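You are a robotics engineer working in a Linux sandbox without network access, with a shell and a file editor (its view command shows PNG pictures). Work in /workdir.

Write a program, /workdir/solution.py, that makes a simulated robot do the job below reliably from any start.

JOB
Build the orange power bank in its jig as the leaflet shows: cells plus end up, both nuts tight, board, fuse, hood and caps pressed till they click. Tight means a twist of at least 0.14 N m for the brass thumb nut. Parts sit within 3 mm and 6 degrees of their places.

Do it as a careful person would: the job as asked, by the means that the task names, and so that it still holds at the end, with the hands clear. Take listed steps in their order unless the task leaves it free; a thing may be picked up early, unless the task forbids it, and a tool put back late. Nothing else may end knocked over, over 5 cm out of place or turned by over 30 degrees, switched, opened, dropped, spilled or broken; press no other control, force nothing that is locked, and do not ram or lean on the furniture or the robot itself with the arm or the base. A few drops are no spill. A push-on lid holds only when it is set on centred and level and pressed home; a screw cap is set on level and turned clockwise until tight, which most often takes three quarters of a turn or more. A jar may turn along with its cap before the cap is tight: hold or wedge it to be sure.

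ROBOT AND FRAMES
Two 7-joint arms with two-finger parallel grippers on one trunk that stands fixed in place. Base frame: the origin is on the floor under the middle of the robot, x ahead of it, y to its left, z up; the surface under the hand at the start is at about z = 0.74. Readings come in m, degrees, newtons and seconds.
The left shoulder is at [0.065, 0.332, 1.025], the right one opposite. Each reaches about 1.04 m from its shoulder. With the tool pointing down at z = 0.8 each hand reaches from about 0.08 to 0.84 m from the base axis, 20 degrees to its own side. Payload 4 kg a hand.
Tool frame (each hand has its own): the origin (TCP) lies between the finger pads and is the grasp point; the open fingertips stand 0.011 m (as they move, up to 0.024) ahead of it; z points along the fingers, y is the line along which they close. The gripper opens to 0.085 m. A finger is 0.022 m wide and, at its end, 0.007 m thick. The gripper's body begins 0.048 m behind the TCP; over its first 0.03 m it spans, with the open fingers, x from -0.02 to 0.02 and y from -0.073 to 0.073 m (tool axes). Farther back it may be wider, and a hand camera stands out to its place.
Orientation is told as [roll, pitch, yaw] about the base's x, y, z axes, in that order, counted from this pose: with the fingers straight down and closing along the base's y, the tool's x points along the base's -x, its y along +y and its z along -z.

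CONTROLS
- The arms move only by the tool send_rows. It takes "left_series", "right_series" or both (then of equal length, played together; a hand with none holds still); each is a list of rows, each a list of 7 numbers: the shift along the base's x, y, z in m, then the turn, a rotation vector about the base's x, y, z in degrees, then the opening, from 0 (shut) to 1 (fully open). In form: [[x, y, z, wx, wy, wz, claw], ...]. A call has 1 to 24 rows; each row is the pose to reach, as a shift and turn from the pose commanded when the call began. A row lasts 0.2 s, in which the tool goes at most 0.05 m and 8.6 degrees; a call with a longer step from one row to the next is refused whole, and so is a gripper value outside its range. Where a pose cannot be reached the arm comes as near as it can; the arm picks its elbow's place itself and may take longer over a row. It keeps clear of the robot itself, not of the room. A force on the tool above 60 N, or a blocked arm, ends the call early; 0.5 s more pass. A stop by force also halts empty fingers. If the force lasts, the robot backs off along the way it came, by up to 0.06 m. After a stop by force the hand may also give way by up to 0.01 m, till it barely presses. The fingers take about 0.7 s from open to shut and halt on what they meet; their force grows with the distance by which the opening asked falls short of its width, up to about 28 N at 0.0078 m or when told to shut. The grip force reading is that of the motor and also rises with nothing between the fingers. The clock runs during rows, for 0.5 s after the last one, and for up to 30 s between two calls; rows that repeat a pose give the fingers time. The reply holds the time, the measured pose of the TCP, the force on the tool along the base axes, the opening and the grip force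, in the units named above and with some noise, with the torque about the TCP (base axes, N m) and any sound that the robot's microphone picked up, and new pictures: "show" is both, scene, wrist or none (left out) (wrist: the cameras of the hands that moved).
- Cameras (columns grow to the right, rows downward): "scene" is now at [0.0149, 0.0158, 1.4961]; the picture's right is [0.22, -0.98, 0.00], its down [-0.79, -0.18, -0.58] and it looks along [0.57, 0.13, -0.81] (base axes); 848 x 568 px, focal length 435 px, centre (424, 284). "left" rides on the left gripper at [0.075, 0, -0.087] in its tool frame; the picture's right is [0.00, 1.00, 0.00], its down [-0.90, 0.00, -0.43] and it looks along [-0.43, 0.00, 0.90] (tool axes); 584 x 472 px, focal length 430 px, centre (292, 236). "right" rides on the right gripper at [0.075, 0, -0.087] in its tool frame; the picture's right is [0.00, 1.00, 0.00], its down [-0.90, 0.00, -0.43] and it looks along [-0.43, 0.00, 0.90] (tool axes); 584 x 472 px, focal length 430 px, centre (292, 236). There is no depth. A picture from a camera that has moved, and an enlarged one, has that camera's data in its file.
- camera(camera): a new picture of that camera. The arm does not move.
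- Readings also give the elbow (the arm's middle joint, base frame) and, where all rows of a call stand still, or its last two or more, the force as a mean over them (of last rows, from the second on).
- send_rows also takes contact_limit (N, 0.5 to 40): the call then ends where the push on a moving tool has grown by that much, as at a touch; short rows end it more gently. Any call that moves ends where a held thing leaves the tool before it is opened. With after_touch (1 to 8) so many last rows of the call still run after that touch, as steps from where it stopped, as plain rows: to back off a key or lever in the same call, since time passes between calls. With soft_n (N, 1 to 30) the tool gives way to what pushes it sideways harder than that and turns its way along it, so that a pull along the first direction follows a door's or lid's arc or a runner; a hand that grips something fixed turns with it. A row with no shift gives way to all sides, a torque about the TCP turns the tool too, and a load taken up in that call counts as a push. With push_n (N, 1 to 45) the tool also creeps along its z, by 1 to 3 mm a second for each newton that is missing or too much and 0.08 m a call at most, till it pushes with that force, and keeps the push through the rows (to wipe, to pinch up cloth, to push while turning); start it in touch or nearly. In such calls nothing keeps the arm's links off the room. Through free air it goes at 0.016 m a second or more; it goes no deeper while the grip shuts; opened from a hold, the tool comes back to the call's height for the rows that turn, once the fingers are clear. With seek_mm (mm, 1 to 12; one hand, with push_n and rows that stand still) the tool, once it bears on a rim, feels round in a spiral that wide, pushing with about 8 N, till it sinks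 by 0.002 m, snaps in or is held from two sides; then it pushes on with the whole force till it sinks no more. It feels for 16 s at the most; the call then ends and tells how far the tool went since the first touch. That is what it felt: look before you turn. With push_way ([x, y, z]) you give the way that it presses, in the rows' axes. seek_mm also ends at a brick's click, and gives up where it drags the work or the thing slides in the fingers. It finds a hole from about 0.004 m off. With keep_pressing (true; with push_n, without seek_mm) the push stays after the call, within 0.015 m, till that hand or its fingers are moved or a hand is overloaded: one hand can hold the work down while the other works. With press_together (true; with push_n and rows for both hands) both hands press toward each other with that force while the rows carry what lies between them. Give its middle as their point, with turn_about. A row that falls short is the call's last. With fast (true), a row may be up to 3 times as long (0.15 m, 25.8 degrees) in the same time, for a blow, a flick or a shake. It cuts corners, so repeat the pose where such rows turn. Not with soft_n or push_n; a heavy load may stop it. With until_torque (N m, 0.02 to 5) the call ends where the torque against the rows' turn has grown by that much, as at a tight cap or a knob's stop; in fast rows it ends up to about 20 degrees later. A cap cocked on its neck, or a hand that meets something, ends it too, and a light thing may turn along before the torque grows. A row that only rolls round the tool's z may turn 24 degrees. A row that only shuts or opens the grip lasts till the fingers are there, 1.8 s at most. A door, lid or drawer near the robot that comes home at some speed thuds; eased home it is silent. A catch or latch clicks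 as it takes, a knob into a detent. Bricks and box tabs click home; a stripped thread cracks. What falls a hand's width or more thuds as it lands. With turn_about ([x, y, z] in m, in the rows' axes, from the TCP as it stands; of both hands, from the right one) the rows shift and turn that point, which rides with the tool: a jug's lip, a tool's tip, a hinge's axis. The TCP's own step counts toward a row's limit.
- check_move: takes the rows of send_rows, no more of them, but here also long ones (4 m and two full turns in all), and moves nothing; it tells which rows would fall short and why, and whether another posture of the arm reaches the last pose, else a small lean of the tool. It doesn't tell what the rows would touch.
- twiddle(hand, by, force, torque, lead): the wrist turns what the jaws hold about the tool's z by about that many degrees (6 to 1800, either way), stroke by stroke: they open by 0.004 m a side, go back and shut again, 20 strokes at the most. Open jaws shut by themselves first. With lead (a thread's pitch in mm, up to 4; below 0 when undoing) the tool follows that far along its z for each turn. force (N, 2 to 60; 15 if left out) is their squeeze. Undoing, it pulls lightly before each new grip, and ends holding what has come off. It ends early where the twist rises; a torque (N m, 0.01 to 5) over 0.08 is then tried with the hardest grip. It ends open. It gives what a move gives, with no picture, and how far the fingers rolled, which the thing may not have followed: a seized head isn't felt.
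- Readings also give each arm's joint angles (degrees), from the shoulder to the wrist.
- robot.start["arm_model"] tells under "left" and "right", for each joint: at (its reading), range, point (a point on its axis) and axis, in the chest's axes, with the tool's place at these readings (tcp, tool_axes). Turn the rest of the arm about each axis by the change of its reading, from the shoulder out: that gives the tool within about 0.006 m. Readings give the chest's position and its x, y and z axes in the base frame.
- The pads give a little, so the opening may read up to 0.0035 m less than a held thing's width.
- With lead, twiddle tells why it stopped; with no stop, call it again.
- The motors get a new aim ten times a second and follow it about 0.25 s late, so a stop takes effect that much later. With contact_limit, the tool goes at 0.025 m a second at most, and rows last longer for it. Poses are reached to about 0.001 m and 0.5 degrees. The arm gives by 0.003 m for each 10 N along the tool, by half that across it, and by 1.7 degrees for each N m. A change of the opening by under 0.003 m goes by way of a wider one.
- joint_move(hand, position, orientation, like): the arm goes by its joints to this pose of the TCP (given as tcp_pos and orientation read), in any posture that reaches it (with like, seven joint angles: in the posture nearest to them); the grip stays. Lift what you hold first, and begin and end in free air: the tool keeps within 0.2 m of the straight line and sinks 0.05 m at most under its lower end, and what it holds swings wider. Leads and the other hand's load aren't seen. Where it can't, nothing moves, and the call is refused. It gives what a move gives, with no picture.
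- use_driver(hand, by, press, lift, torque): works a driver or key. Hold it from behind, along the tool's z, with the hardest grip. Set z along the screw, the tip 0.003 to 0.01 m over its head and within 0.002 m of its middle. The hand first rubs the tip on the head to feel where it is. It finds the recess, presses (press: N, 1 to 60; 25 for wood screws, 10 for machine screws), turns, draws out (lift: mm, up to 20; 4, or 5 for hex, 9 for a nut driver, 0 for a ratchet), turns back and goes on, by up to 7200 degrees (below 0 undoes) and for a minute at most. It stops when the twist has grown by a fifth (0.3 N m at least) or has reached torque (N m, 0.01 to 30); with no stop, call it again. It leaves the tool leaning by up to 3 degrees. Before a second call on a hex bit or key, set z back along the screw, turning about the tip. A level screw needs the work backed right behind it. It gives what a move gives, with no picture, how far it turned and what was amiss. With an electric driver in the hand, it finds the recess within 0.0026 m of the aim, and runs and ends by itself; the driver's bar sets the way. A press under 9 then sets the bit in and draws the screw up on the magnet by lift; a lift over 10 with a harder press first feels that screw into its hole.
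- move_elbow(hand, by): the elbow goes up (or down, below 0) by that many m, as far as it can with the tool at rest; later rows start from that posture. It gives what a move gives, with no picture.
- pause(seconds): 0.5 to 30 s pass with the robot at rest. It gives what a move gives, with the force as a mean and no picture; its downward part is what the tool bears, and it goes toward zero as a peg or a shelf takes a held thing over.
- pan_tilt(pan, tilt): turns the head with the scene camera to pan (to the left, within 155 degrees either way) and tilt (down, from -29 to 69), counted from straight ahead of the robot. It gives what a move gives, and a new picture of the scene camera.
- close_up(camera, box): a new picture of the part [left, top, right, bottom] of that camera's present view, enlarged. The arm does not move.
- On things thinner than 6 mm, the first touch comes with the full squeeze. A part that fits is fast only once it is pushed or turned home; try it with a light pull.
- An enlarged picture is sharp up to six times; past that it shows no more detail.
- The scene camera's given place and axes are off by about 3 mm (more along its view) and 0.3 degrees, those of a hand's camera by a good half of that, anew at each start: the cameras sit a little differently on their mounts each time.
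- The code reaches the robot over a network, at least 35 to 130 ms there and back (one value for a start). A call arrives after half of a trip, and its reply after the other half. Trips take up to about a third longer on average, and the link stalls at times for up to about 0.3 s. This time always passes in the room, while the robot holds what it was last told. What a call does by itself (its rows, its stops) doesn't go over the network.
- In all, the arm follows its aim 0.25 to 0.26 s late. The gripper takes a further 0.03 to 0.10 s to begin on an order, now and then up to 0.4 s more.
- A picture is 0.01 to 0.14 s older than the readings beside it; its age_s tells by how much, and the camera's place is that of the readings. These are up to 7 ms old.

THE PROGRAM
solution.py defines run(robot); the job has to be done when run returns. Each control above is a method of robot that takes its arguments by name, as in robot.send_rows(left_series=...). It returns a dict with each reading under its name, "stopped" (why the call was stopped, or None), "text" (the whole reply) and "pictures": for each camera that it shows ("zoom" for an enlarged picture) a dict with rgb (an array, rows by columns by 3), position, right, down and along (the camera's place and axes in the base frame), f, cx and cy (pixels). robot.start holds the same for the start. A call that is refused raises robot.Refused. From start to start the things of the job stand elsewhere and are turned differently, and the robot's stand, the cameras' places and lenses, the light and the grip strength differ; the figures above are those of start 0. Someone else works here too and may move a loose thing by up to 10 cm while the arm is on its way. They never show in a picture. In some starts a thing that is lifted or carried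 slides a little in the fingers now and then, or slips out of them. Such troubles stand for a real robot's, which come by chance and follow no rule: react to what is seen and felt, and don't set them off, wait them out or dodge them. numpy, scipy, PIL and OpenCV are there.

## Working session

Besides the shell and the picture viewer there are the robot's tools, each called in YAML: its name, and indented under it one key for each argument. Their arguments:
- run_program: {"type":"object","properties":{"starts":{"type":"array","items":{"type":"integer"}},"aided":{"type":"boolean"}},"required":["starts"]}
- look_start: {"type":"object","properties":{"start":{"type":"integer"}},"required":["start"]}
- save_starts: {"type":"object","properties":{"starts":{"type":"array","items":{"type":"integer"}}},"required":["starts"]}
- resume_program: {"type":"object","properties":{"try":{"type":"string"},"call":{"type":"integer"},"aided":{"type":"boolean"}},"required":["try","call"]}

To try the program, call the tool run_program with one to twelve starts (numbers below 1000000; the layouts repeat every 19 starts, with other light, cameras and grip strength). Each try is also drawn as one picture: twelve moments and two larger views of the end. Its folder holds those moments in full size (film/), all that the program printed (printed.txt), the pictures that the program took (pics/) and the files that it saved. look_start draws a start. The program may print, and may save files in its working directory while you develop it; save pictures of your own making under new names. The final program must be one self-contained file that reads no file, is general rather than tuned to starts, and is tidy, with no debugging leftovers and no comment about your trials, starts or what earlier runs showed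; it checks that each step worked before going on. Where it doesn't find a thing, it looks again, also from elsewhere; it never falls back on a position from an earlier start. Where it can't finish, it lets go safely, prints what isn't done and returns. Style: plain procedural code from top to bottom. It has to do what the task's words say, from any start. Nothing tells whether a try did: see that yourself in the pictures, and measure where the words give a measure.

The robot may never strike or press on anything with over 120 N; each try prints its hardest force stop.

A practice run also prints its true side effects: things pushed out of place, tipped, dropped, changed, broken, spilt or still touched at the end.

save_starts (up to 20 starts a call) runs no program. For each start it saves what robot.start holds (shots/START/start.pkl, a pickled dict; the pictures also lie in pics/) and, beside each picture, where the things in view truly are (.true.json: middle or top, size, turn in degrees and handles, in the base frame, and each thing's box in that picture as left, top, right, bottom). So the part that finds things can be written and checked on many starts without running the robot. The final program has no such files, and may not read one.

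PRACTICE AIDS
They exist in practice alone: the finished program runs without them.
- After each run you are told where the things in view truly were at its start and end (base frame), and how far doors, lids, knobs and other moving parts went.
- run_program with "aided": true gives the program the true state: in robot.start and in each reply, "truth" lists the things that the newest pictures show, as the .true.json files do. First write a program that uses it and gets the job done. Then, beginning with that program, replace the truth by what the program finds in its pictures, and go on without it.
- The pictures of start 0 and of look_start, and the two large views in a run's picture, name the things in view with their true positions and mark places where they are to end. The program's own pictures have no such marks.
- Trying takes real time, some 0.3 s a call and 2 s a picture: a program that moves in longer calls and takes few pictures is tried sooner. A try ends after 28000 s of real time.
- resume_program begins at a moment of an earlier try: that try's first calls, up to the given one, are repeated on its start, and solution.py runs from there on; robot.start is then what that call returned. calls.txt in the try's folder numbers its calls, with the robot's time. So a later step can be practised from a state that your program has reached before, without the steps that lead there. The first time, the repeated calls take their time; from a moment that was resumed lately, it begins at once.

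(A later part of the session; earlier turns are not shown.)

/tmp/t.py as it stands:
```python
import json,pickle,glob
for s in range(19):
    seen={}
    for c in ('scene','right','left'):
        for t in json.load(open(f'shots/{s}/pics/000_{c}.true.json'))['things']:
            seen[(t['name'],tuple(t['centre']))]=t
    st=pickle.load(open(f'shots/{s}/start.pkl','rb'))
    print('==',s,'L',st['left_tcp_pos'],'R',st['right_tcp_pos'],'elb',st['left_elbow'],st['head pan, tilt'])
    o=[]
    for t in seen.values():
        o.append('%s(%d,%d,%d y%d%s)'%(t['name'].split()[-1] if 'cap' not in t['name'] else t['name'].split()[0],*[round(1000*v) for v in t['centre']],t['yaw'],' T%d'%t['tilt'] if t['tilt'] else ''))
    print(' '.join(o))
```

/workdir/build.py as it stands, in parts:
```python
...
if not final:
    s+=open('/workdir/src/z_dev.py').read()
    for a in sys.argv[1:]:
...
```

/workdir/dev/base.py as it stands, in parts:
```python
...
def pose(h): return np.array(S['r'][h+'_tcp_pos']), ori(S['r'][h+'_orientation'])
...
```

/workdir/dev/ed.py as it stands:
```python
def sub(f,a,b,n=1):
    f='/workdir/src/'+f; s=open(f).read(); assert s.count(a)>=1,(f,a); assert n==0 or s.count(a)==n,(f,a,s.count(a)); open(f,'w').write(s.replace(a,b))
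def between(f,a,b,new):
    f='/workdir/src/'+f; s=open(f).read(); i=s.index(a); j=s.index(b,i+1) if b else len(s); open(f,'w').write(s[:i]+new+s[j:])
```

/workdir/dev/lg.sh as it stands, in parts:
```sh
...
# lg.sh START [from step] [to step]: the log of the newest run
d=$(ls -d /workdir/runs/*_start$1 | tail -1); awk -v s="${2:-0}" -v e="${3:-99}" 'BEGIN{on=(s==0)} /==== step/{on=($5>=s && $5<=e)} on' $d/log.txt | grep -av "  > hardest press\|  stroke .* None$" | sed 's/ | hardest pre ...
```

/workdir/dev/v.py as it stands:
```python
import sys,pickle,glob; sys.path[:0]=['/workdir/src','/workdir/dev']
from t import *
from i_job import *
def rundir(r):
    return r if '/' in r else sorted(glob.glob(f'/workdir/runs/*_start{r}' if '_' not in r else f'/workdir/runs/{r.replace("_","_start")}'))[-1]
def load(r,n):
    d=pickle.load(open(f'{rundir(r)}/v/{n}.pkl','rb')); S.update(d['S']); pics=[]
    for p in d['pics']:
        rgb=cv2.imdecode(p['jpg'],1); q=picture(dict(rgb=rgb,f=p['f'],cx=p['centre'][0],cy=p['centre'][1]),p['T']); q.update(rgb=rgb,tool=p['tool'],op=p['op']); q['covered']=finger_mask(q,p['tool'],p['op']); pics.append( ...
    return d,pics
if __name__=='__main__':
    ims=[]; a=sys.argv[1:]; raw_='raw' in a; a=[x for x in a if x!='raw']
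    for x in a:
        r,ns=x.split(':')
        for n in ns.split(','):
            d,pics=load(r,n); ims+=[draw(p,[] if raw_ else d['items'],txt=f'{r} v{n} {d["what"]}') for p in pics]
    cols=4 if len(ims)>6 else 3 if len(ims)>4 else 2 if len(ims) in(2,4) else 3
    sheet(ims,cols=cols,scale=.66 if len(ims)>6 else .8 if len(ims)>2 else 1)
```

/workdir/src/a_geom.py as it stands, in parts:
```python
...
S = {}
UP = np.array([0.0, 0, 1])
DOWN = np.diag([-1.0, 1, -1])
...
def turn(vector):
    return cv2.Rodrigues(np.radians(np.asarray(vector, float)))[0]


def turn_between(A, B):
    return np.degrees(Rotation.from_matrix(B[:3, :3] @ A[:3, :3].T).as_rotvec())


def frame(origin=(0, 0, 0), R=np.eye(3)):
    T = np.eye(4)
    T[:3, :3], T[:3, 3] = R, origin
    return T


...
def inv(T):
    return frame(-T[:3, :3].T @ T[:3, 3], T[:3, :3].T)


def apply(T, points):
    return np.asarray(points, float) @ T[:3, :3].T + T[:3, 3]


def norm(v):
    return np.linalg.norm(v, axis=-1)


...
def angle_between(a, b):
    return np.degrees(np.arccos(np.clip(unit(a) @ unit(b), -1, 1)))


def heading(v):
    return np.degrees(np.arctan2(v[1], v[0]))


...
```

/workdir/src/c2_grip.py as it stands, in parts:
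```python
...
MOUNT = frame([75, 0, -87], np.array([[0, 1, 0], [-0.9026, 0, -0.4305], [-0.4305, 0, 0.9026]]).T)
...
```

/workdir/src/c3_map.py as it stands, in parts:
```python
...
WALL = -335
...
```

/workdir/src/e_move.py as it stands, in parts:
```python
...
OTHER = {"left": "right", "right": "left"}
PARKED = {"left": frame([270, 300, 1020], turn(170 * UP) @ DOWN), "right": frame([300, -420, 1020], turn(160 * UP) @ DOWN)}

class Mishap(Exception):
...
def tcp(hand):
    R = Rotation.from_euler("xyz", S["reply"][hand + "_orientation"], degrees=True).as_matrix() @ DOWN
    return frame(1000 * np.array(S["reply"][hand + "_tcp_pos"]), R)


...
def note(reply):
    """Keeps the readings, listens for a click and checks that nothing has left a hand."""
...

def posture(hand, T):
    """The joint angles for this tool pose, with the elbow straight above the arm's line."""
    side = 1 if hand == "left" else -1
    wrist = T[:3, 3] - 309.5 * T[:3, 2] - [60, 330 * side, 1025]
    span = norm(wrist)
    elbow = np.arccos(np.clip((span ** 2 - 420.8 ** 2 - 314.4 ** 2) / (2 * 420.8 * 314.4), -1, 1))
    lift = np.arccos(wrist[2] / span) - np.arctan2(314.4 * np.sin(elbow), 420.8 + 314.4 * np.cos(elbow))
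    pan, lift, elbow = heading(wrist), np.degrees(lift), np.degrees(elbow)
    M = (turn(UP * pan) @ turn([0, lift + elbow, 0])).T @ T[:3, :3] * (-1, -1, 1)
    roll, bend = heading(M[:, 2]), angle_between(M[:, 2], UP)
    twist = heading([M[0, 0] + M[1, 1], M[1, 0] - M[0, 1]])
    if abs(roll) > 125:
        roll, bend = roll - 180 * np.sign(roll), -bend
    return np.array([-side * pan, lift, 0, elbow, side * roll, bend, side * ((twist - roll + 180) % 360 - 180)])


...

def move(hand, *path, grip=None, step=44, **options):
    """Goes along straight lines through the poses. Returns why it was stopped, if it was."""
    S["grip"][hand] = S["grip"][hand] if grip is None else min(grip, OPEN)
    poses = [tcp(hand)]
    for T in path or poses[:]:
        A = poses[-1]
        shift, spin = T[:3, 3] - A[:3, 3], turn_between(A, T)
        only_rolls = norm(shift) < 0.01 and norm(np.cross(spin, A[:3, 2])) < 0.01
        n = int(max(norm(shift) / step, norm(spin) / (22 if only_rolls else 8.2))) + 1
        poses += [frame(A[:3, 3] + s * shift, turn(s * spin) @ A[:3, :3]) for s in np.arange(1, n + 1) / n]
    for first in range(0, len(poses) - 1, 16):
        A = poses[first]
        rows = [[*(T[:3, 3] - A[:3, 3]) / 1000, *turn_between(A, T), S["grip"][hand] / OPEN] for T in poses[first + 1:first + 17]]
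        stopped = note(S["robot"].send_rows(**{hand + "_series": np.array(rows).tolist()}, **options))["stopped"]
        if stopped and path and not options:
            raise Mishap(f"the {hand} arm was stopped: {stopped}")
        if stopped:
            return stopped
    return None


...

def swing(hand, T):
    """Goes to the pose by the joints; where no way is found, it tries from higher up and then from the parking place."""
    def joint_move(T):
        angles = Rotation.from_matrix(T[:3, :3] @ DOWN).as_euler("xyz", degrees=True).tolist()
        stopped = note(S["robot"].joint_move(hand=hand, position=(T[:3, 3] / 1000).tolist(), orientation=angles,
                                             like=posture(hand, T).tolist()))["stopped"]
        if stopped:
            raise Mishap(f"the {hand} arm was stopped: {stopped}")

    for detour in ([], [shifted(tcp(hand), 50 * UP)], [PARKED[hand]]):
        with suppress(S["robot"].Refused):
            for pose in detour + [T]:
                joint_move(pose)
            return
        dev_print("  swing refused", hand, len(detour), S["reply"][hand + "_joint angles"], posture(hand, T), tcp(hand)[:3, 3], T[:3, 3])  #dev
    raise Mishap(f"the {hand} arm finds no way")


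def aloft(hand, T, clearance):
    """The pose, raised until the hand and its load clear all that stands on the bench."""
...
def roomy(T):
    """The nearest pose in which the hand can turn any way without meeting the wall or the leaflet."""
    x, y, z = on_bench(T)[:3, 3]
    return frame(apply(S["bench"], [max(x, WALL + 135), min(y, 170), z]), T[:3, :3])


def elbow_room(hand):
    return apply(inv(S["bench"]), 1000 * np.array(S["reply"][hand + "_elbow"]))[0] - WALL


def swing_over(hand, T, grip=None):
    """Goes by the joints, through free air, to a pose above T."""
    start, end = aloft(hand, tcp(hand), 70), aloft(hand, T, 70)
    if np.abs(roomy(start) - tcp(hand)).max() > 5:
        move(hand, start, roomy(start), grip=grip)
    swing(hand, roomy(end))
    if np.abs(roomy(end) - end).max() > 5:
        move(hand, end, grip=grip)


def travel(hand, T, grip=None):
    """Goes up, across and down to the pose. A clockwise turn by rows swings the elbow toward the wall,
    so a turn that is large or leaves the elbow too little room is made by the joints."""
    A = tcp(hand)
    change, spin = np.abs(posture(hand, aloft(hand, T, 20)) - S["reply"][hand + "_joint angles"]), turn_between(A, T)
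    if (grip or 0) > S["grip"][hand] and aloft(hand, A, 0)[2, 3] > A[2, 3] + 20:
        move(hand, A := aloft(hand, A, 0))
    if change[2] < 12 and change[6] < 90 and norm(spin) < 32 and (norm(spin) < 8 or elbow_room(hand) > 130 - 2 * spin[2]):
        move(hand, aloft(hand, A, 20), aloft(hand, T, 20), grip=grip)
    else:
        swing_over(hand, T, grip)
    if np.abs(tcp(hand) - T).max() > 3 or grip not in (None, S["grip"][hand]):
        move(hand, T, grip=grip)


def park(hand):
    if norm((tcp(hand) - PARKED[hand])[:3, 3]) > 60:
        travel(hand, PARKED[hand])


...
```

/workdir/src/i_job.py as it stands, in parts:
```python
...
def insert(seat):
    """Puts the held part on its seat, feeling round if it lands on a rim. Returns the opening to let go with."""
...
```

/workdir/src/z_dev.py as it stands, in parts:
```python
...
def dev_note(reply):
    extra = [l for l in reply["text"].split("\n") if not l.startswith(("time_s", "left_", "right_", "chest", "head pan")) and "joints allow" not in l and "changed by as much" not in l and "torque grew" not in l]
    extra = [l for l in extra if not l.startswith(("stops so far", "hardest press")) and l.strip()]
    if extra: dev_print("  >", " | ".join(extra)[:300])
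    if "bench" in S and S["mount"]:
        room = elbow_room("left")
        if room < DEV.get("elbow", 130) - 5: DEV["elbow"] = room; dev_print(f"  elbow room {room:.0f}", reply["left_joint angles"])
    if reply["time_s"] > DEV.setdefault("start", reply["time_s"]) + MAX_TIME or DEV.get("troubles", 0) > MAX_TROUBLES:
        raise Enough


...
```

```bash
cd /workdir; t() { grep -av "  > hardest press\|  stroke .* None$\|elbow room" runs/032_start$1/log.txt | sed 's/; the commanded pose is now the measured one//' | awk -v a=$2 -v b=$3 '$1>=a && $1<=b' | cut -c1-150; }; echo 42; t 42 235 300 | grep -av "stock\|push"; t 42 425 520 | grep -av "stock\|push"; t 42 795 900 | grep -av "stock\|push"; t 42 1455 1850 | grep -av "stock\|push\|refused\|snap"
```

```text
42
243 #133   inspect v6 cell 0.48 [-235.   104.9   34.9] yaw 5.7 tilt 0.6
243 #133 plan cell direct 0.1 None
243 #133 pick left cell cost 0.1 lean 0 open 28
251 #139   hover v7 cell 0.64 [-234.8  104.7   34.8] yaw 8.0 tilt 0.0
256 #142   short [ 0.4  2.3 -1.8]
256 #143 !! Trouble: the fingers did not get hold of the cell.
256 #143 ==== step 1 cell cpu 45
295 #166   inspect v9 cell 0.53 [-194.6  146.8   35.6] yaw 9.4 tilt 0.6
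295 #166 plan cell direct 0.3 None
295 #166 pick left cell cost 0.3 lean 0 open 28
426 #265   inspect v21 cell 0.50 [-154.1  146.3   35.3] yaw 6.1 tilt 0.5
426 #265 plan cell direct 0.2 None
426 #265 pick left cell cost 0.2 lean 0 open 28
432 #268   hover v22 cell 0.66 [-154.4  146.3   35.2] yaw 6.0 tilt 0.0
437 #272   short [-0.3  0.2  0. ]
442 #275   > stopped in row 7 (left hand): the held thing left the tool
442 #275 !! Trouble: the cell slipped out of the left hand.
442 #275 ==== step 4 cell cpu 64
482 #295   inspect v24 cell 0.65 [-211.3  114.8   31.2] yaw -74.0 tilt 89.2
482 #295 plan cell direct inf None
482 #295 pick left cell cost 0.8 lean 18 open 28
488 #299   hover v25 cell 0.84 [-211.3  114.8   31.1] yaw -31.7 tilt 90.0
496 #306   short [-0.  -0.   0.4]
518 #322   inspect v26 cell 0.68 [ 108.6 -204.6    8. ] yaw -117.9 tilt 90.1
518 #322 plan cell direct 8.6 handover 2.6
518 #322 pick right cell cost 0.5 lean 0 open 28
800 #523   inspect v47 plate 0.75 [  -9.8 -152.6    8.2] yaw -150.0 tilt 2.4
800 #523 plan plate direct 1.4 None
800 #523 pick left plate cost 1.4 lean 0 open 40
804 #527   hover v48 plate 0.82 [  -9.5 -152.9    7.8] yaw -149.9 tilt 0.0
809 #531   short [ 0.  -0.3  0.1]
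818 #535   > heard: thud | stopped (left hand): the held thing left the tool
818 #535 !! Trouble: the plate slipped out of the left hand.
818 #535 ==== step 9 plate cpu 97
847 #555   inspect v50 plate 0.73 [   0.8 -116.9    7.6] yaw -116.1 tilt 2.0
847 #555 plan plate direct 1.3 None
847 #555 pick left plate cost 1.3 lean 0 open 40
854 #560   hover v51 plate 0.86 [   0.5 -116.5    7.8] yaw -116.1 tilt 0.0
860 #565   short [-0.2 -0.  -0.4]
874 #572   held v52 plate 0.80 [-1.  -0.1  0.1][ 0.   1.9 -0.2] [ -0.7  -0.9 109.8] yaw 0.5 tilt 2.2
885 #583   seated v53 plate 0.85 [ 0.5  0.1 -0.4] [-0.2 -2.4  0. ] [-0.1  0.1 80.3] yaw 0.0 tilt 2.4
885 #583 ==== step 10 nut cpu 103
899 #592   inspect v54 nut 0.58 [ 46.7 122.7   4.5] yaw 89.3 tilt 0.2
899 #592 plan nut direct 0.2 None
899 #592 pick left nut cost 0.2 lean 0 open 30
1460 #955   inspect v70 hood 0.89 [194.  142.1  30.9] yaw 166.5 tilt 0.2
1460 #955 plan hood direct 5.9 None
1460 #955 pick left hood cost 5.9 lean 40 open 68
1468 #960   hover v71 hood 0.82 [194.  142.1  31.5] yaw 166.6 tilt 0.0
1473 #963   short [ 0.6 -0.2 -0.6]
1480 #967 !! Trouble: the left arm finds no way.
1480 #967 ==== step 15 hood cpu 124
1506 #980   inspect v72 hood 0.88 [ 142.9 -154.5   30.9] yaw 106.8 tilt 0.1
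1506 #980 plan hood direct 0.6 None
1506 #980 pick left hood cost 0.6 lean 0 open 68
1518 #985   hover v73 hood 0.86 [ 142.7 -154.6   31.5] yaw 106.8 tilt 0.0
1523 #989   short [ 0.1 -0.1 -0.2]
1538 #996   held v74 hood 0.79 [ 0.2 -0.1  1. ][-0.1  0.6 -0. ] [ -1.1  -0.7 152.8] yaw -0.3 tilt 0.5
1550 #1004 ==== step 16 black cap cpu 126
1563 #1014   inspect v75 black cap 0.84 [294.8 -21.    5. ] yaw 159.3 tilt 0.9
1563 #1014 plan black cap direct 0.4 None
1563 #1014 pick left black cap cost 0.4 lean 0 open 22
1570 #1019   hover v76 black cap 0.72 [294.8 -21.    6. ] yaw 159.5 tilt 0.0
1578 #1026   short [0.9 1.1 0.6]
1581 #1029 !! Trouble: the fingers did not get hold of the black cap.
1581 #1029 ==== step 16 black cap cpu 128
1615 #1051   inspect v78 black cap 0.78 [240.4   7.9   5.7] yaw 156.1 tilt 0.9
1615 #1051 plan black cap direct 0.9 None
1615 #1051 pick left black cap cost 0.9 lean 0 open 29
1620 #1055   hover v79 black cap 0.77 [240.2   7.8   6. ] yaw 156.6 tilt 0.0
1624 #1058   short [ 1.3 -0.6 -2.1]
1625 #1059 !! Trouble: the fingers did not get hold of the black cap.
1625 #1059 ==== step 16 black cap cpu 135
1657 #1084   inspect v81 black cap 0.73 [  4.  135.4   5.1] yaw -122.0 tilt 2.7
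1657 #1084 plan black cap direct 0.4 None
1657 #1084 pick left black cap cost 0.4 lean 0 open 22
1662 #1088   hover v82 black cap 0.74 [  4.1 135.4   6. ] yaw -121.9 tilt 0.0
1665 #1090   short [ 0.5 -0.6 -0.1]
1676 #1097   held v83 black cap 0.45 [ 0.4 -0.  -0. ][ 0.  -2.4 -0. ] [-24.   -6.4 131.4] yaw -179.9 tilt 2.5
1685 #1106 ==== step 17 black cap cpu 140
1698 #1116   inspect v84 black cap 0.79 [240.1   8.2   5.5] yaw 156.3 tilt 0.6
1698 #1116 plan black cap direct 1.0 None
1698 #1116 pick left black cap cost 1.0 lean 0 open 29
1707 #1121   hover v85 black cap 0.82 [240.1   8.1   6. ] yaw 156.3 tilt 0.0
1712 #1125   short [-0.3 -0.3 -0.5]
1720 #1131   held v86 black cap 0.63 [-0.8 -0.   0.3][ 0.  -4.3 -0. ] [ 23.4  -9.1 130.8] yaw 180.0 tilt 4.3
1729 #1140 ==== step 18 blue cap cpu 143
1745 #1149   inspect v87 blue cap 0.61 [-44.2  74.8   7.2] yaw 86.2 tilt 15.8
1745 #1149 plan blue cap direct 1.1 None
1745 #1149 pick left blue cap cost 1.1 lean 10 open 24
1758 #1153   hover v88 blue cap 0.50 [-44.1  74.3   7.7] yaw 87.2 tilt 0.0
1763 #1158   short [ 0.6 -0.1 -0.4]
1766 #1161 !! Trouble: the fingers did not get hold of the blue cap.
1766 #1161 ==== step 18 blue cap cpu 153
1806 #1184   inspect v90 blue cap 0.74 [-41.1  74.2   5.1] yaw 89.4 tilt 1.3
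1806 #1184 plan blue cap direct 1.4 None
1806 #1184 pick left blue cap cost 1.4 lean 10 open 24
1824 #1189   hover v91 blue cap 0.61 [-41.2  74.3   5.7] yaw 87.1 tilt 0.0
1828 #1192   short [-0.4 -0.4  0.3]
1839 #1199   held v92 blue cap 0.64 [-0.1 -0.1  0.1][-0.   2.5  0. ] [  1.6  -8.1 132.9] yaw 0.0 tilt 2.6
```

```bash
cd /workdir/dev; python v.py 41:32,33,36 42:76,87,88 48:41; grep -a "held v.* cell" ../runs/032_*/log.txt | sed 's/.*start//; s/log.txt.*cell//; s/\] \[ *[-0-9].*//' | awk '{printf "%s; ", $0} END{print ""}' | tr -s ' ' | cut -c1-2600
```

```text
41/ 0.67 [ 1.5 0. -0.3][0. 0. 0.1; 41/ 0.73 [ 0.7 -0.1 -0.3][ 0.4 -0.1 0.1; 41/ 0.60 [ 0.4 -0.1 -0.2][ 0.6 -0.2 0. ; 41/ 0.63 [ 0.2 0.4 -0.2][-0.7 -0.6 -0. ; 41/ 0.61 [ 0.3 -0.1 -0.3][0.3 0. 0.1; 41/ 0.74 [-0.3 0.2 0.1][-0.5 -0.4 -0. ; 41/ 0.73 [ 0.1 0.1 -0.2][-0.2 -0.5 -0. ; 41/ 0.44 [2.9 0.6 0. ][-0.7 14.8 0.1; 41/ 0.43 [-1.6 -0.9 -0.1][ 1.6 -1.1 -0.3; 41/ 0.70 [ 0.8 -0.1 -0.2][ 0.5 -0.1 0. ; 42/ 0.69 [ 0.4 0.1 -0. ][-0.4 0.2 -0. ; 42/ 0.71 [ 0.6 0.1 -0.3][-0.5 0.2 -0.1; 42/ 0.59 [-0.3 -0.1 -0.1][-0.2 -0.1 0. ; 42/ 0.58 [ 0.3 -0.2 -0.1][ 0.4 0.5 -0. ; 42/ 0.57 [-0.2 0.2 0.1][ 0.1 0.3 -0.5; 42/ 0.76 [-0.2 -0.2 0.2][ 0.3 0.1 -0. ; 42/ 0.52 [ 0.3 -0.2 0. ][ 0.1 0.2 -0. ; 42/ 0.60 [-0.3 0.2 -0. ][-0.9 0.2 -0. ; 42/ 0.65 [-0.2 -0. -0.2][-0.2 0. -0. ; 43/ 0.75 [-0.1 -0.2 0.1][ 0.6 -0.1 -0.1; 43/ 0.69 [ 0.3 0.1 -0.1][0.1 0.3 0. ; 43/ 0.56 [ 0.1 0.2 -0.1][-0.4 0.6 -0. ; 43/ 0.66 [ 0.4 -0.2 -0.2][0.4 0.1 0. ; 43/ 0.74 [ 0.5 -0.2 0. ][0.7 0.3 0.1; 43/ 0.70 [ 0.2 0.1 -0.1][-0.1 -0.2 0. ; 43/ 0.51 [0.2 0.1 0. ][-0.1 0.3 0. ; 43/ 0.69 [-0.4 -0.1 0.1][0.2 0. 0. ; 44/ 0.77 [ 0.9 -0.2 -0.3][0.4 0.1 0. ; 44/ 0.78 [ 0.7 -0.2 -0.2][ 0.3 -0.8 0.1; 44/ 0.61 [-0. -0.2 0.1][ 0.5 0. -0. ; 44/ 0.60 [ 0.3 -0.1 -0. ][ 0.2 -0.1 -0. ;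 44/ 0.66 [ 5.6 -0. 0.5][ 0.5 -3.1 -0.1; 44/ 0.72 [1.2 0.1 0.4][-0.1 2.7 -0.1; 44/ 0.67 [-0.1 0. -0.1][-0.3 0. 0. ; 44/ 0.70 [ 0.3 -0.1 -0.2][ 0.1 -0. 0. ; 44/ 0.76 [-0. -0.1 0. ][ 0.1 0.2 -0. ; 46/ 0.65 [-0.2 0.1 -0.3][0.5 0.3 0. ; 46/ 0.76 [ 0.5 0.1 -0.3][0.2 0.3 0. ; 46/ 0.56 [ 0.1 0.5 -0.2][-0.6 0.4 -0. ; 46/ 0.72 [ 0.6 0.1 -0.1][0.5 0.3 0. ; 46/ 0.78 [-0.3 0.5 0. ][-0.6 -0.1 0. ; 46/ 0.60 [-1.1 -0.1 0.1][ 0. -0.5 0.2; 46/ 0.63 [ 0.5 0.2 -0.1][0.2 0.1 0. ; 46/ 0.68 [-0.1 0.3 -0.1][-0.3 0.2 -0.1; 46/ 0.72 [-0.3 -0. -0.1][0.9 0. 0.1; 48/ 0.71 [ 0.1 -0.1 -0.2][-0. 0.2 -0. ; 48/ 0.63 [ 0.2 -0.3 -0.1][0.7 0.4 0. ; 48/ 0.68 [-0.5 -0.3 0. ][0.6 0.2 0. ; 48/ 0.71 [ 0.1 -0.3 -0. ][0.5 0.2 0.1; 48/ 0.57 [ 0.8 -0.1 -0.2][ 1.2 -1.2 0.1; 48/ 0.69 [-0.4 -0.5 -0. ][ 0.7 0.3 -0. ; 48/ 0.77 [-0.4 -0.2 0.1][-0. 0.3 0. ; 48/ 0.61 [-0.5 -0. -0.1][-0.3 -0.1 0. ; 
```

View /tmp/a.png

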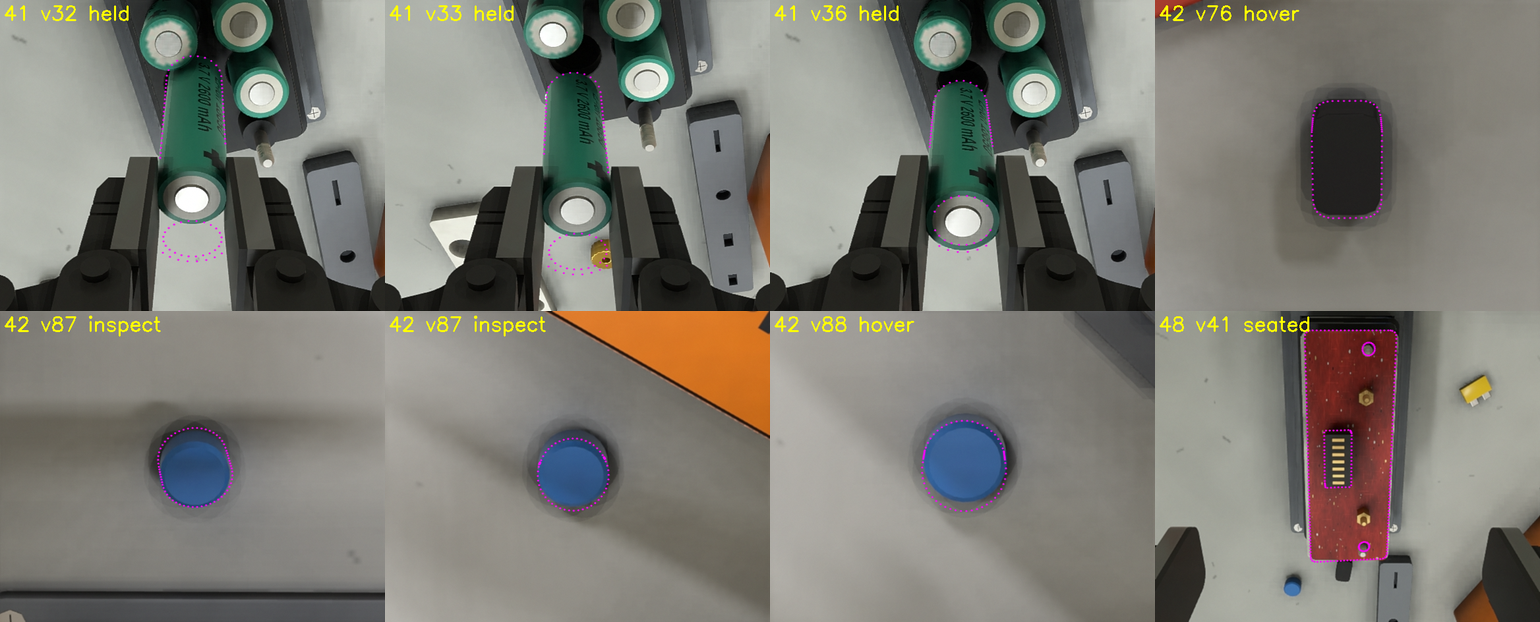

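```bash
cd /workdir/dev; grep -a "v2[4-9] \|v3[01] " ../runs/032_start42/log.txt | cut -c1-120; echo; awk '$1>=423 && $1<=530' ../runs/032_start46/log.txt | grep -av "push\|stock\|short" | cut -c1-130; python v.py 42:24,26,28,29,30 46:24,26 raw
```

```text
482 #295   inspect v24 cell 0.65 [-211.3  114.8   31.2] yaw -74.0 tilt 89.2
488 #299   hover v25 cell 0.84 [-211.3  114.8   31.1] yaw -31.7 tilt 90.0
518 #322   inspect v26 cell 0.68 [ 108.6 -204.6    8. ] yaw -117.9 tilt 90.1
536 #328   hover v27 cell 0.82 [ 108.8 -204.7    9.2] yaw -127.8 tilt 90.0
558 #341   held v28 cell 0.57 [-0.2  0.2  0.1][ 0.1  0.3 -0.5] [ 111.7 -102.3  263. ] yaw 174.8 tilt 45.5
579 #356   held v29 cell 0.76 [-0.2 -0.2  0.2][ 0.3  0.1 -0. ] [-35.4 -12.  101.3] yaw 120.1 tilt 0.2
591 #367   seated v30 cell 0.60 [-0.8  0.1  0.4] [-0.1  0.5  0.5] [-36.2 -12.5  40.7] yaw 0.5 tilt 0.5
605 #375   inspect v31 cell 0.50 [-153.5  102.8   35.7] yaw 1.9 tilt 3.9

423 #273   > heard: thud | stopped (left hand): the held thing left the tool; the commanded pose is now the measured one
423 #273 !! Trouble: the cell slipped out of the left hand.
423 #273 ==== step 5 cell cpu 60
461 #294   inspect v25 cell 0.61 [-135.2    8.4    8.6] yaw -141.6 tilt 90.6
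461 #294 plan cell direct inf None
461 #294 pick left cell cost 0.1 lean 3 open 28
469 #298   hover v26 cell 0.82 [-135.1    8.4    8.5] yaw -143.7 tilt 91.2
501 #317   inspect v27 cell 0.67 [ 121.8 -210.2    7.7] yaw -175.9 tilt 91.5
501 #317 plan cell direct 9.0 handover 2.5
501 #317 pick right cell cost 0.6 lean 10 open 28
519 #323   hover v28 cell 0.82 [ 121.8 -210.1    9.2] yaw 159.0 tilt 90.0
```

View /tmp/a.png

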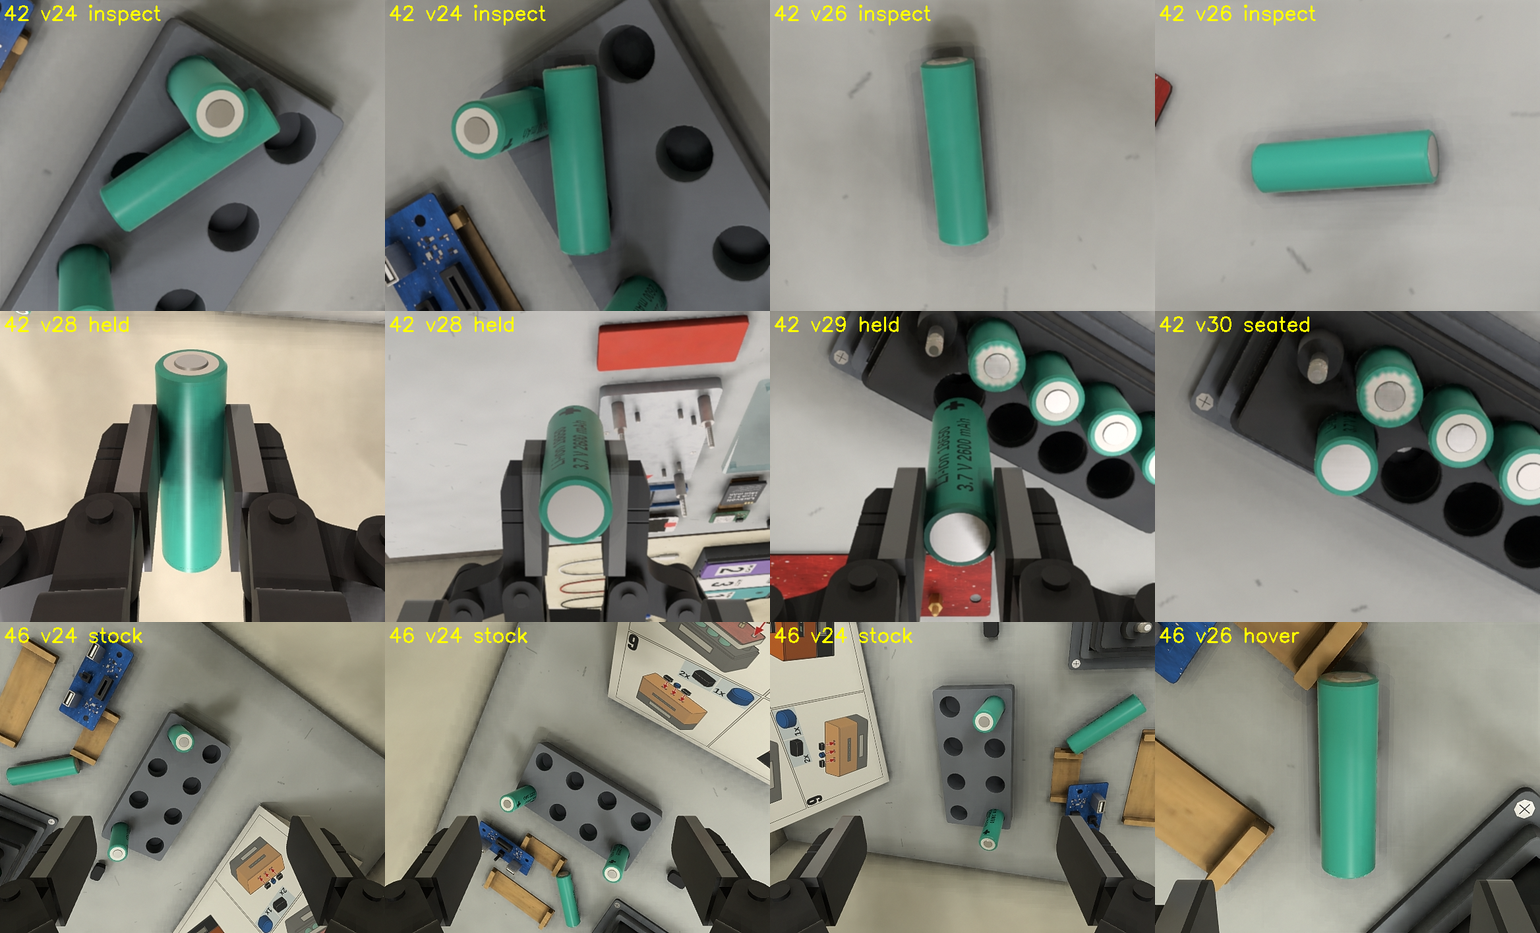

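```bash
cd /workdir; python - <<'EOF'
import sys; sys.path.insert(0,'dev')
from ed import *
between('e_move.py','def posture','def move(','''def arm_shape(hand, T, swivel=0.0):
    """The upper arm's axes, the elbow's bend and the elbow's place for this tool pose. Without a swivel
    to the right, the elbow stands straight above the line from the shoulder to the wrist."""
    wrist = T[:3, 3] - 309.5 * T[:3, 2] - SHOULDER[hand]
    span = norm(wrist)
    bend = np.arccos(np.clip((span ** 2 - 420.8 ** 2 - 314.4 ** 2) / (2 * 420.8 * 314.4), -1, 1))
    lift = np.arccos(wrist[2] / span) - np.arctan2(314.4 * np.sin(bend), 420.8 + 314.4 * np.cos(bend))
    R = turn(swivel * wrist / span) @ turn(UP * heading(wrist)) @ turn([0, np.degrees(lift), 0])
    return R, np.degrees(bend), SHOULDER[hand] + 420.8 * R[:, 2]


def posture(hand, T, swivel=0.0):
    """The joint angles for this tool pose."""
    R, elbow, _ = arm_shape(hand, T, swivel)
    M = (R @ turn([0, elbow, 0])).T @ T[:3, :3] * (-1, -1, 1)
    joints = []
    for axes, most in ((R, 100), (M, 125)):
        roll, bend = heading(axes[:, 2]), angle_between(axes[:, 2], UP)
        twist = heading([axes[0, 0] + axes[1, 1], axes[1, 0] - axes[0, 1]])
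        if abs(roll) > most:
            roll, bend = roll - 180 * np.sign(roll), -bend
        joints += [roll, bend, (twist - roll + 180) % 360 - 180]
    side = 1 if hand == "left" else -1
    return np.insert(joints, 3, elbow) * (-side, 1, side, 1, side, 1, side)


def wall_gap(X):
    return apply(inv(S["bench"]), X)[0] - WALL


def swivel_for(hand, T):
    """How far the elbow has to swivel to keep off the wall at this tool pose."""
    return np.clip((150 - wall_gap(arm_shape(hand, T)[2])) / 4.5, 0, 22)


def strain(hand, T):
    """How awkward this pose is for the arm; infinite where it is out of reach or meets the other, parked hand."""
    q = posture(hand, T)
    crowded = 250 - norm((T[:3, 3] - 309.5 * T[:3, 2] - PARKED[OTHER[hand]][:3, 3])[:2])
    excess = np.maximum([45 - q[3], q[3] - 120, abs(q[5]) - 92, 35 - q[5], (abs(q[6]) - 125) / 2, crowded / 3], 0) / 20
    change = np.abs(q - S["reply"][hand + "_joint angles"]).max()
    return np.inf if excess.max() > 1 else (excess ** 2).sum() + change / 400


''')
sub('e_move.py','PARKED = {','SHOULDER = {"left": np.array([60, 330, 1025]), "right": np.array([60, -330, 1025])}\nPARKED = {')
sub('e_move.py','def swing(hand, T):','def swing(hand, T, swivel=0.0):')
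sub('e_move.py','''    def joint_move(T):
        angles = Rotation.from_matrix(T[:3, :3] @ DOWN).as_euler("xyz", degrees=True).tolist()
        stopped = note(S["robot"].joint_move(hand=hand, position=(T[:3, 3] / 1000).tolist(), orientation=angles,
                                             like=posture(hand, T).tolist()))["stopped"]''','''    def joint_move(P):
        angles = Rotation.from_matrix(P[:3, :3] @ DOWN).as_euler("xyz", degrees=True).tolist()
        stopped = note(S["robot"].joint_move(hand=hand, position=(P[:3, 3] / 1000).tolist(), orientation=angles,
                                             like=posture(hand, P, swivel * (P is T)).tolist()))["stopped"]''')
between('e_move.py','def elbow_room','def swing_over','')
sub('e_move.py','    swing(hand, roomy(end))','    swing(hand, roomy(end), swivel_for(hand, T))')
between('e_move.py','def travel','def park','''def travel(hand, T, grip=None):
    """Goes up, across and down to the pose. A clockwise turn by rows swings the elbow toward the wall,
    so a turn that is large or leaves the elbow too little room is made by the joints."""
    A, q = tcp(hand), S["reply"][hand + "_joint angles"]
    change, spin = np.abs(posture(hand, aloft(hand, T, 20), swivel_for(hand, T)) - q), turn_between(A, T)
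    elbow = 1000 * np.array(S["reply"][hand + "_elbow"]) + arm_shape(hand, T)[2] - arm_shape(hand, A)[2]
    if (grip or 0) > S["grip"][hand] and aloft(hand, A, 0)[2, 3] > A[2, 3] + 20:
        move(hand, A := aloft(hand, A, 0))
    if change[2] < 15 and change[6] < 90 and norm(spin) < 32 and wall_gap(elbow) + 2 * min(spin[2], 0) > 125:
        move(hand, aloft(hand, A, 20), aloft(hand, T, 20), grip=grip)
    else:
        swing_over(hand, T, grip)
    if np.abs(tcp(hand) - T).max() > 3 or grip not in (None, S["grip"][hand]):
        move(hand, T, grip=grip)


''')
sub('z_dev.py','room = elbow_room("left")','room = wall_gap(1000 * np.array(reply["left_elbow"]))')
EOF
cd dev; cat > t10.py <<'EOF'
from v import *
np.set_printoptions(precision=0)
for r,n in (('032_46',58),('032_46',57),('032_44',39),('032_41',62),('032_46',64),('032_43',2)):
    d,_=load(r,n)
    for h in ('left','right'):
        q=np.array(S['reply'][h+'_joint angles'])
        if abs(q[2])<3: continue
        T=tcp(h); sw=min(np.arange(-60,60,.5),key=lambda s:norm(arm_shape(h,T,s)[2]-1000*np.array(S['reply'][h+'_elbow'])))
        print(h,q,sw,posture(h,T,sw),'nominal room',wall_gap(arm_shape(h,T)[2]).round(),'want',swivel_for(h,T).round(),wall_gap(arm_shape(h,T,swivel_for(h,T))[2]).round(),posture(h,T,swivel_for(h,T)))
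print(posture('left',PARKED['left']),posture('right',PARKED['right']))
for yaw in (90,-90):
    L=frame([450,70,990],turn(yaw*UP)@DOWN); print(L[:3,0],posture('left',L),strain('left',L))
for roll in (0,180):
  for dn in (10,20):
    R=turn([90-dn,0,0]); eye=np.array([450,70,975])+230*R[:,2]; T=frame(eye,R@turn((90+roll)*UP)@DOWN)@inv(MOUNT); print(T[:3,3],T[:3,2]*100,T[:3,0]*100,posture('right',T),strain('right',T))
EOF
python t10.py
```

```text
left [-21.  29.  -7. 118. -34.  21. -42.] -5.0 [-24.  29. -10. 118. -30.  20. -46.] nominal room 105.0 want 10.0 155.0 [ -1.  30.  20. 118. -57.  30. -21.]
right [-17.  -5.   4. 116.   0.  69.   1.] 2.0 [ -5.  -5.  14. 116.   1.  69.  -1.] nominal room 807.0 want 0.0 807.0 [-21.  -5.  -0. 116.  -0.  69.   1.]
left [   3.   28.    4.  101.   14.   48. -131.] 0.0 [   0.   28.    0.  101.   16.   49. -134.] nominal room 162.0 want 0.0 162.0 [   0.   28.    0.  101.   16.   49. -134.]
right [-17.  -5.   4. 116.   0.  69.   1.] 2.0 [ -5.  -5.  14. 116.   1.  69.  -1.] nominal room 807.0 want 0.0 807.0 [-21.  -5.  -0. 116.  -0.  69.   1.]
right [-16.  -5.   4. 116.   1.  69.   0.] 1.5 [ -8.  -5.  11. 116.   1.  69.  -1.] nominal room 808.0 want 0.0 808.0 [-20.  -5.  -0. 116.   0.  69.   0.]
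right [-16.  -5.   5. 116.   0.  69.   0.] 1.0 [-12.  -5.   7. 116.   1.  69.  -0.] nominal room 807.0 want 0.0 807.0 [-21.  -5.  -0. 116.   0.  69.   1.]
[  8. -11.   0. 121.   0.  70.   2.] [-21.  -5.  -0. 116.  -0.  69.   1.]
[-0. -1.  0.] [34. 24.  0. 86.  0. 70. 56.] 0.4577748311850506
[-0.  1.  0.] [  34.   24.    0.   86.    0.   70. -124.] 0.08472516881494946
[420. -47. 996.] [ 43.  89. -16.] [ 90. -42.   7.] [   2.   38.   -0.  148. -118.   84.  100.] inf
[ 420.  -42. 1016.] [ 43.  85. -31.] [ 90. -40.  15.] [   6.   21.   -0.  145. -119.   65.   86.] inf
[480. -47. 996.] [-43.  89. -16.] [-90. -42.   7.] [   1.   54.   -0.   83.  -65.  100. -133.] 0.5288502295329491
[ 480.  -42. 1016.] [-43.  85. -31.] [-90. -40.  15.] [   3.   47.   -0.   82.  -61.   96. -144.] 0.639422736996036
```

```bash
cd /workdir; ls; wc -l src/*.py; cat build.py; cat dev/ed.py; cat dev/lg.sh
```

```text
build.py
dev
pics
runs
shots
solution.py
src
start0
   85 src/a_geom.py
   72 src/b_shapes.py
   50 src/c2_grip.py
   59 src/c3_map.py
  105 src/c_fit.py
  227 src/d_find.py
  216 src/e_move.py
  158 src/f_plan.py
  115 src/g_survey.py
  167 src/h_handle.py
  189 src/i_job.py
  108 src/z_dev.py
 1551 total
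import sys,glob,re
final='final' in sys.argv
out=[]
for f in sorted(glob.glob('/workdir/src/[a-y]*.py')):
    ls=open(f).read().rstrip('\n').split('\n')
    ls=[l for l in ls if not re.match(r'from [a-z]\d?_\w+ import \*',l)]
    if final: ls=[l[4:] if l.startswith('#fin') else l for l in ls if not l.endswith('#dev')]
    out.append('\n'.join(ls))
s='\n\n\n'.join(out)+'\n'
if not final:
    s+=open('/workdir/src/z_dev.py').read()
    for a in sys.argv[1:]:
        if '=' in a: s+=a+'\n'
open('/workdir/solution.py','w').write(s); compile(s,'s','exec'); print(len(s.split('\n')),'lines')
def sub(f,a,b,n=1):
    f='/workdir/src/'+f; s=open(f).read(); assert s.count(a)>=1,(f,a); assert n==0 or s.count(a)==n,(f,a,s.count(a)); open(f,'w').write(s.replace(a,b))
def between(f,a,b,new):
    f='/workdir/src/'+f; s=open(f).read(); i=s.index(a); j=s.index(b,i+1) if b else len(s); open(f,'w').write(s[:i]+new+s[j:])
#!/bin/bash
# lg.sh START [from step] [to step]: the log of the newest run
d=$(ls -d /workdir/runs/*_start$1 | tail -1); awk -v s="${2:-0}" -v e="${3:-99}" 'BEGIN{on=(s==0)} /==== step/{on=($5>=s && $5<=e)} on' $d/log.txt | grep -av "  > hardest press\|  stroke .* None$" | sed 's/ | hardest press[^|]*//; s/; the commanded pose is now the measured one//' | cut -c1-${W:-170}
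```

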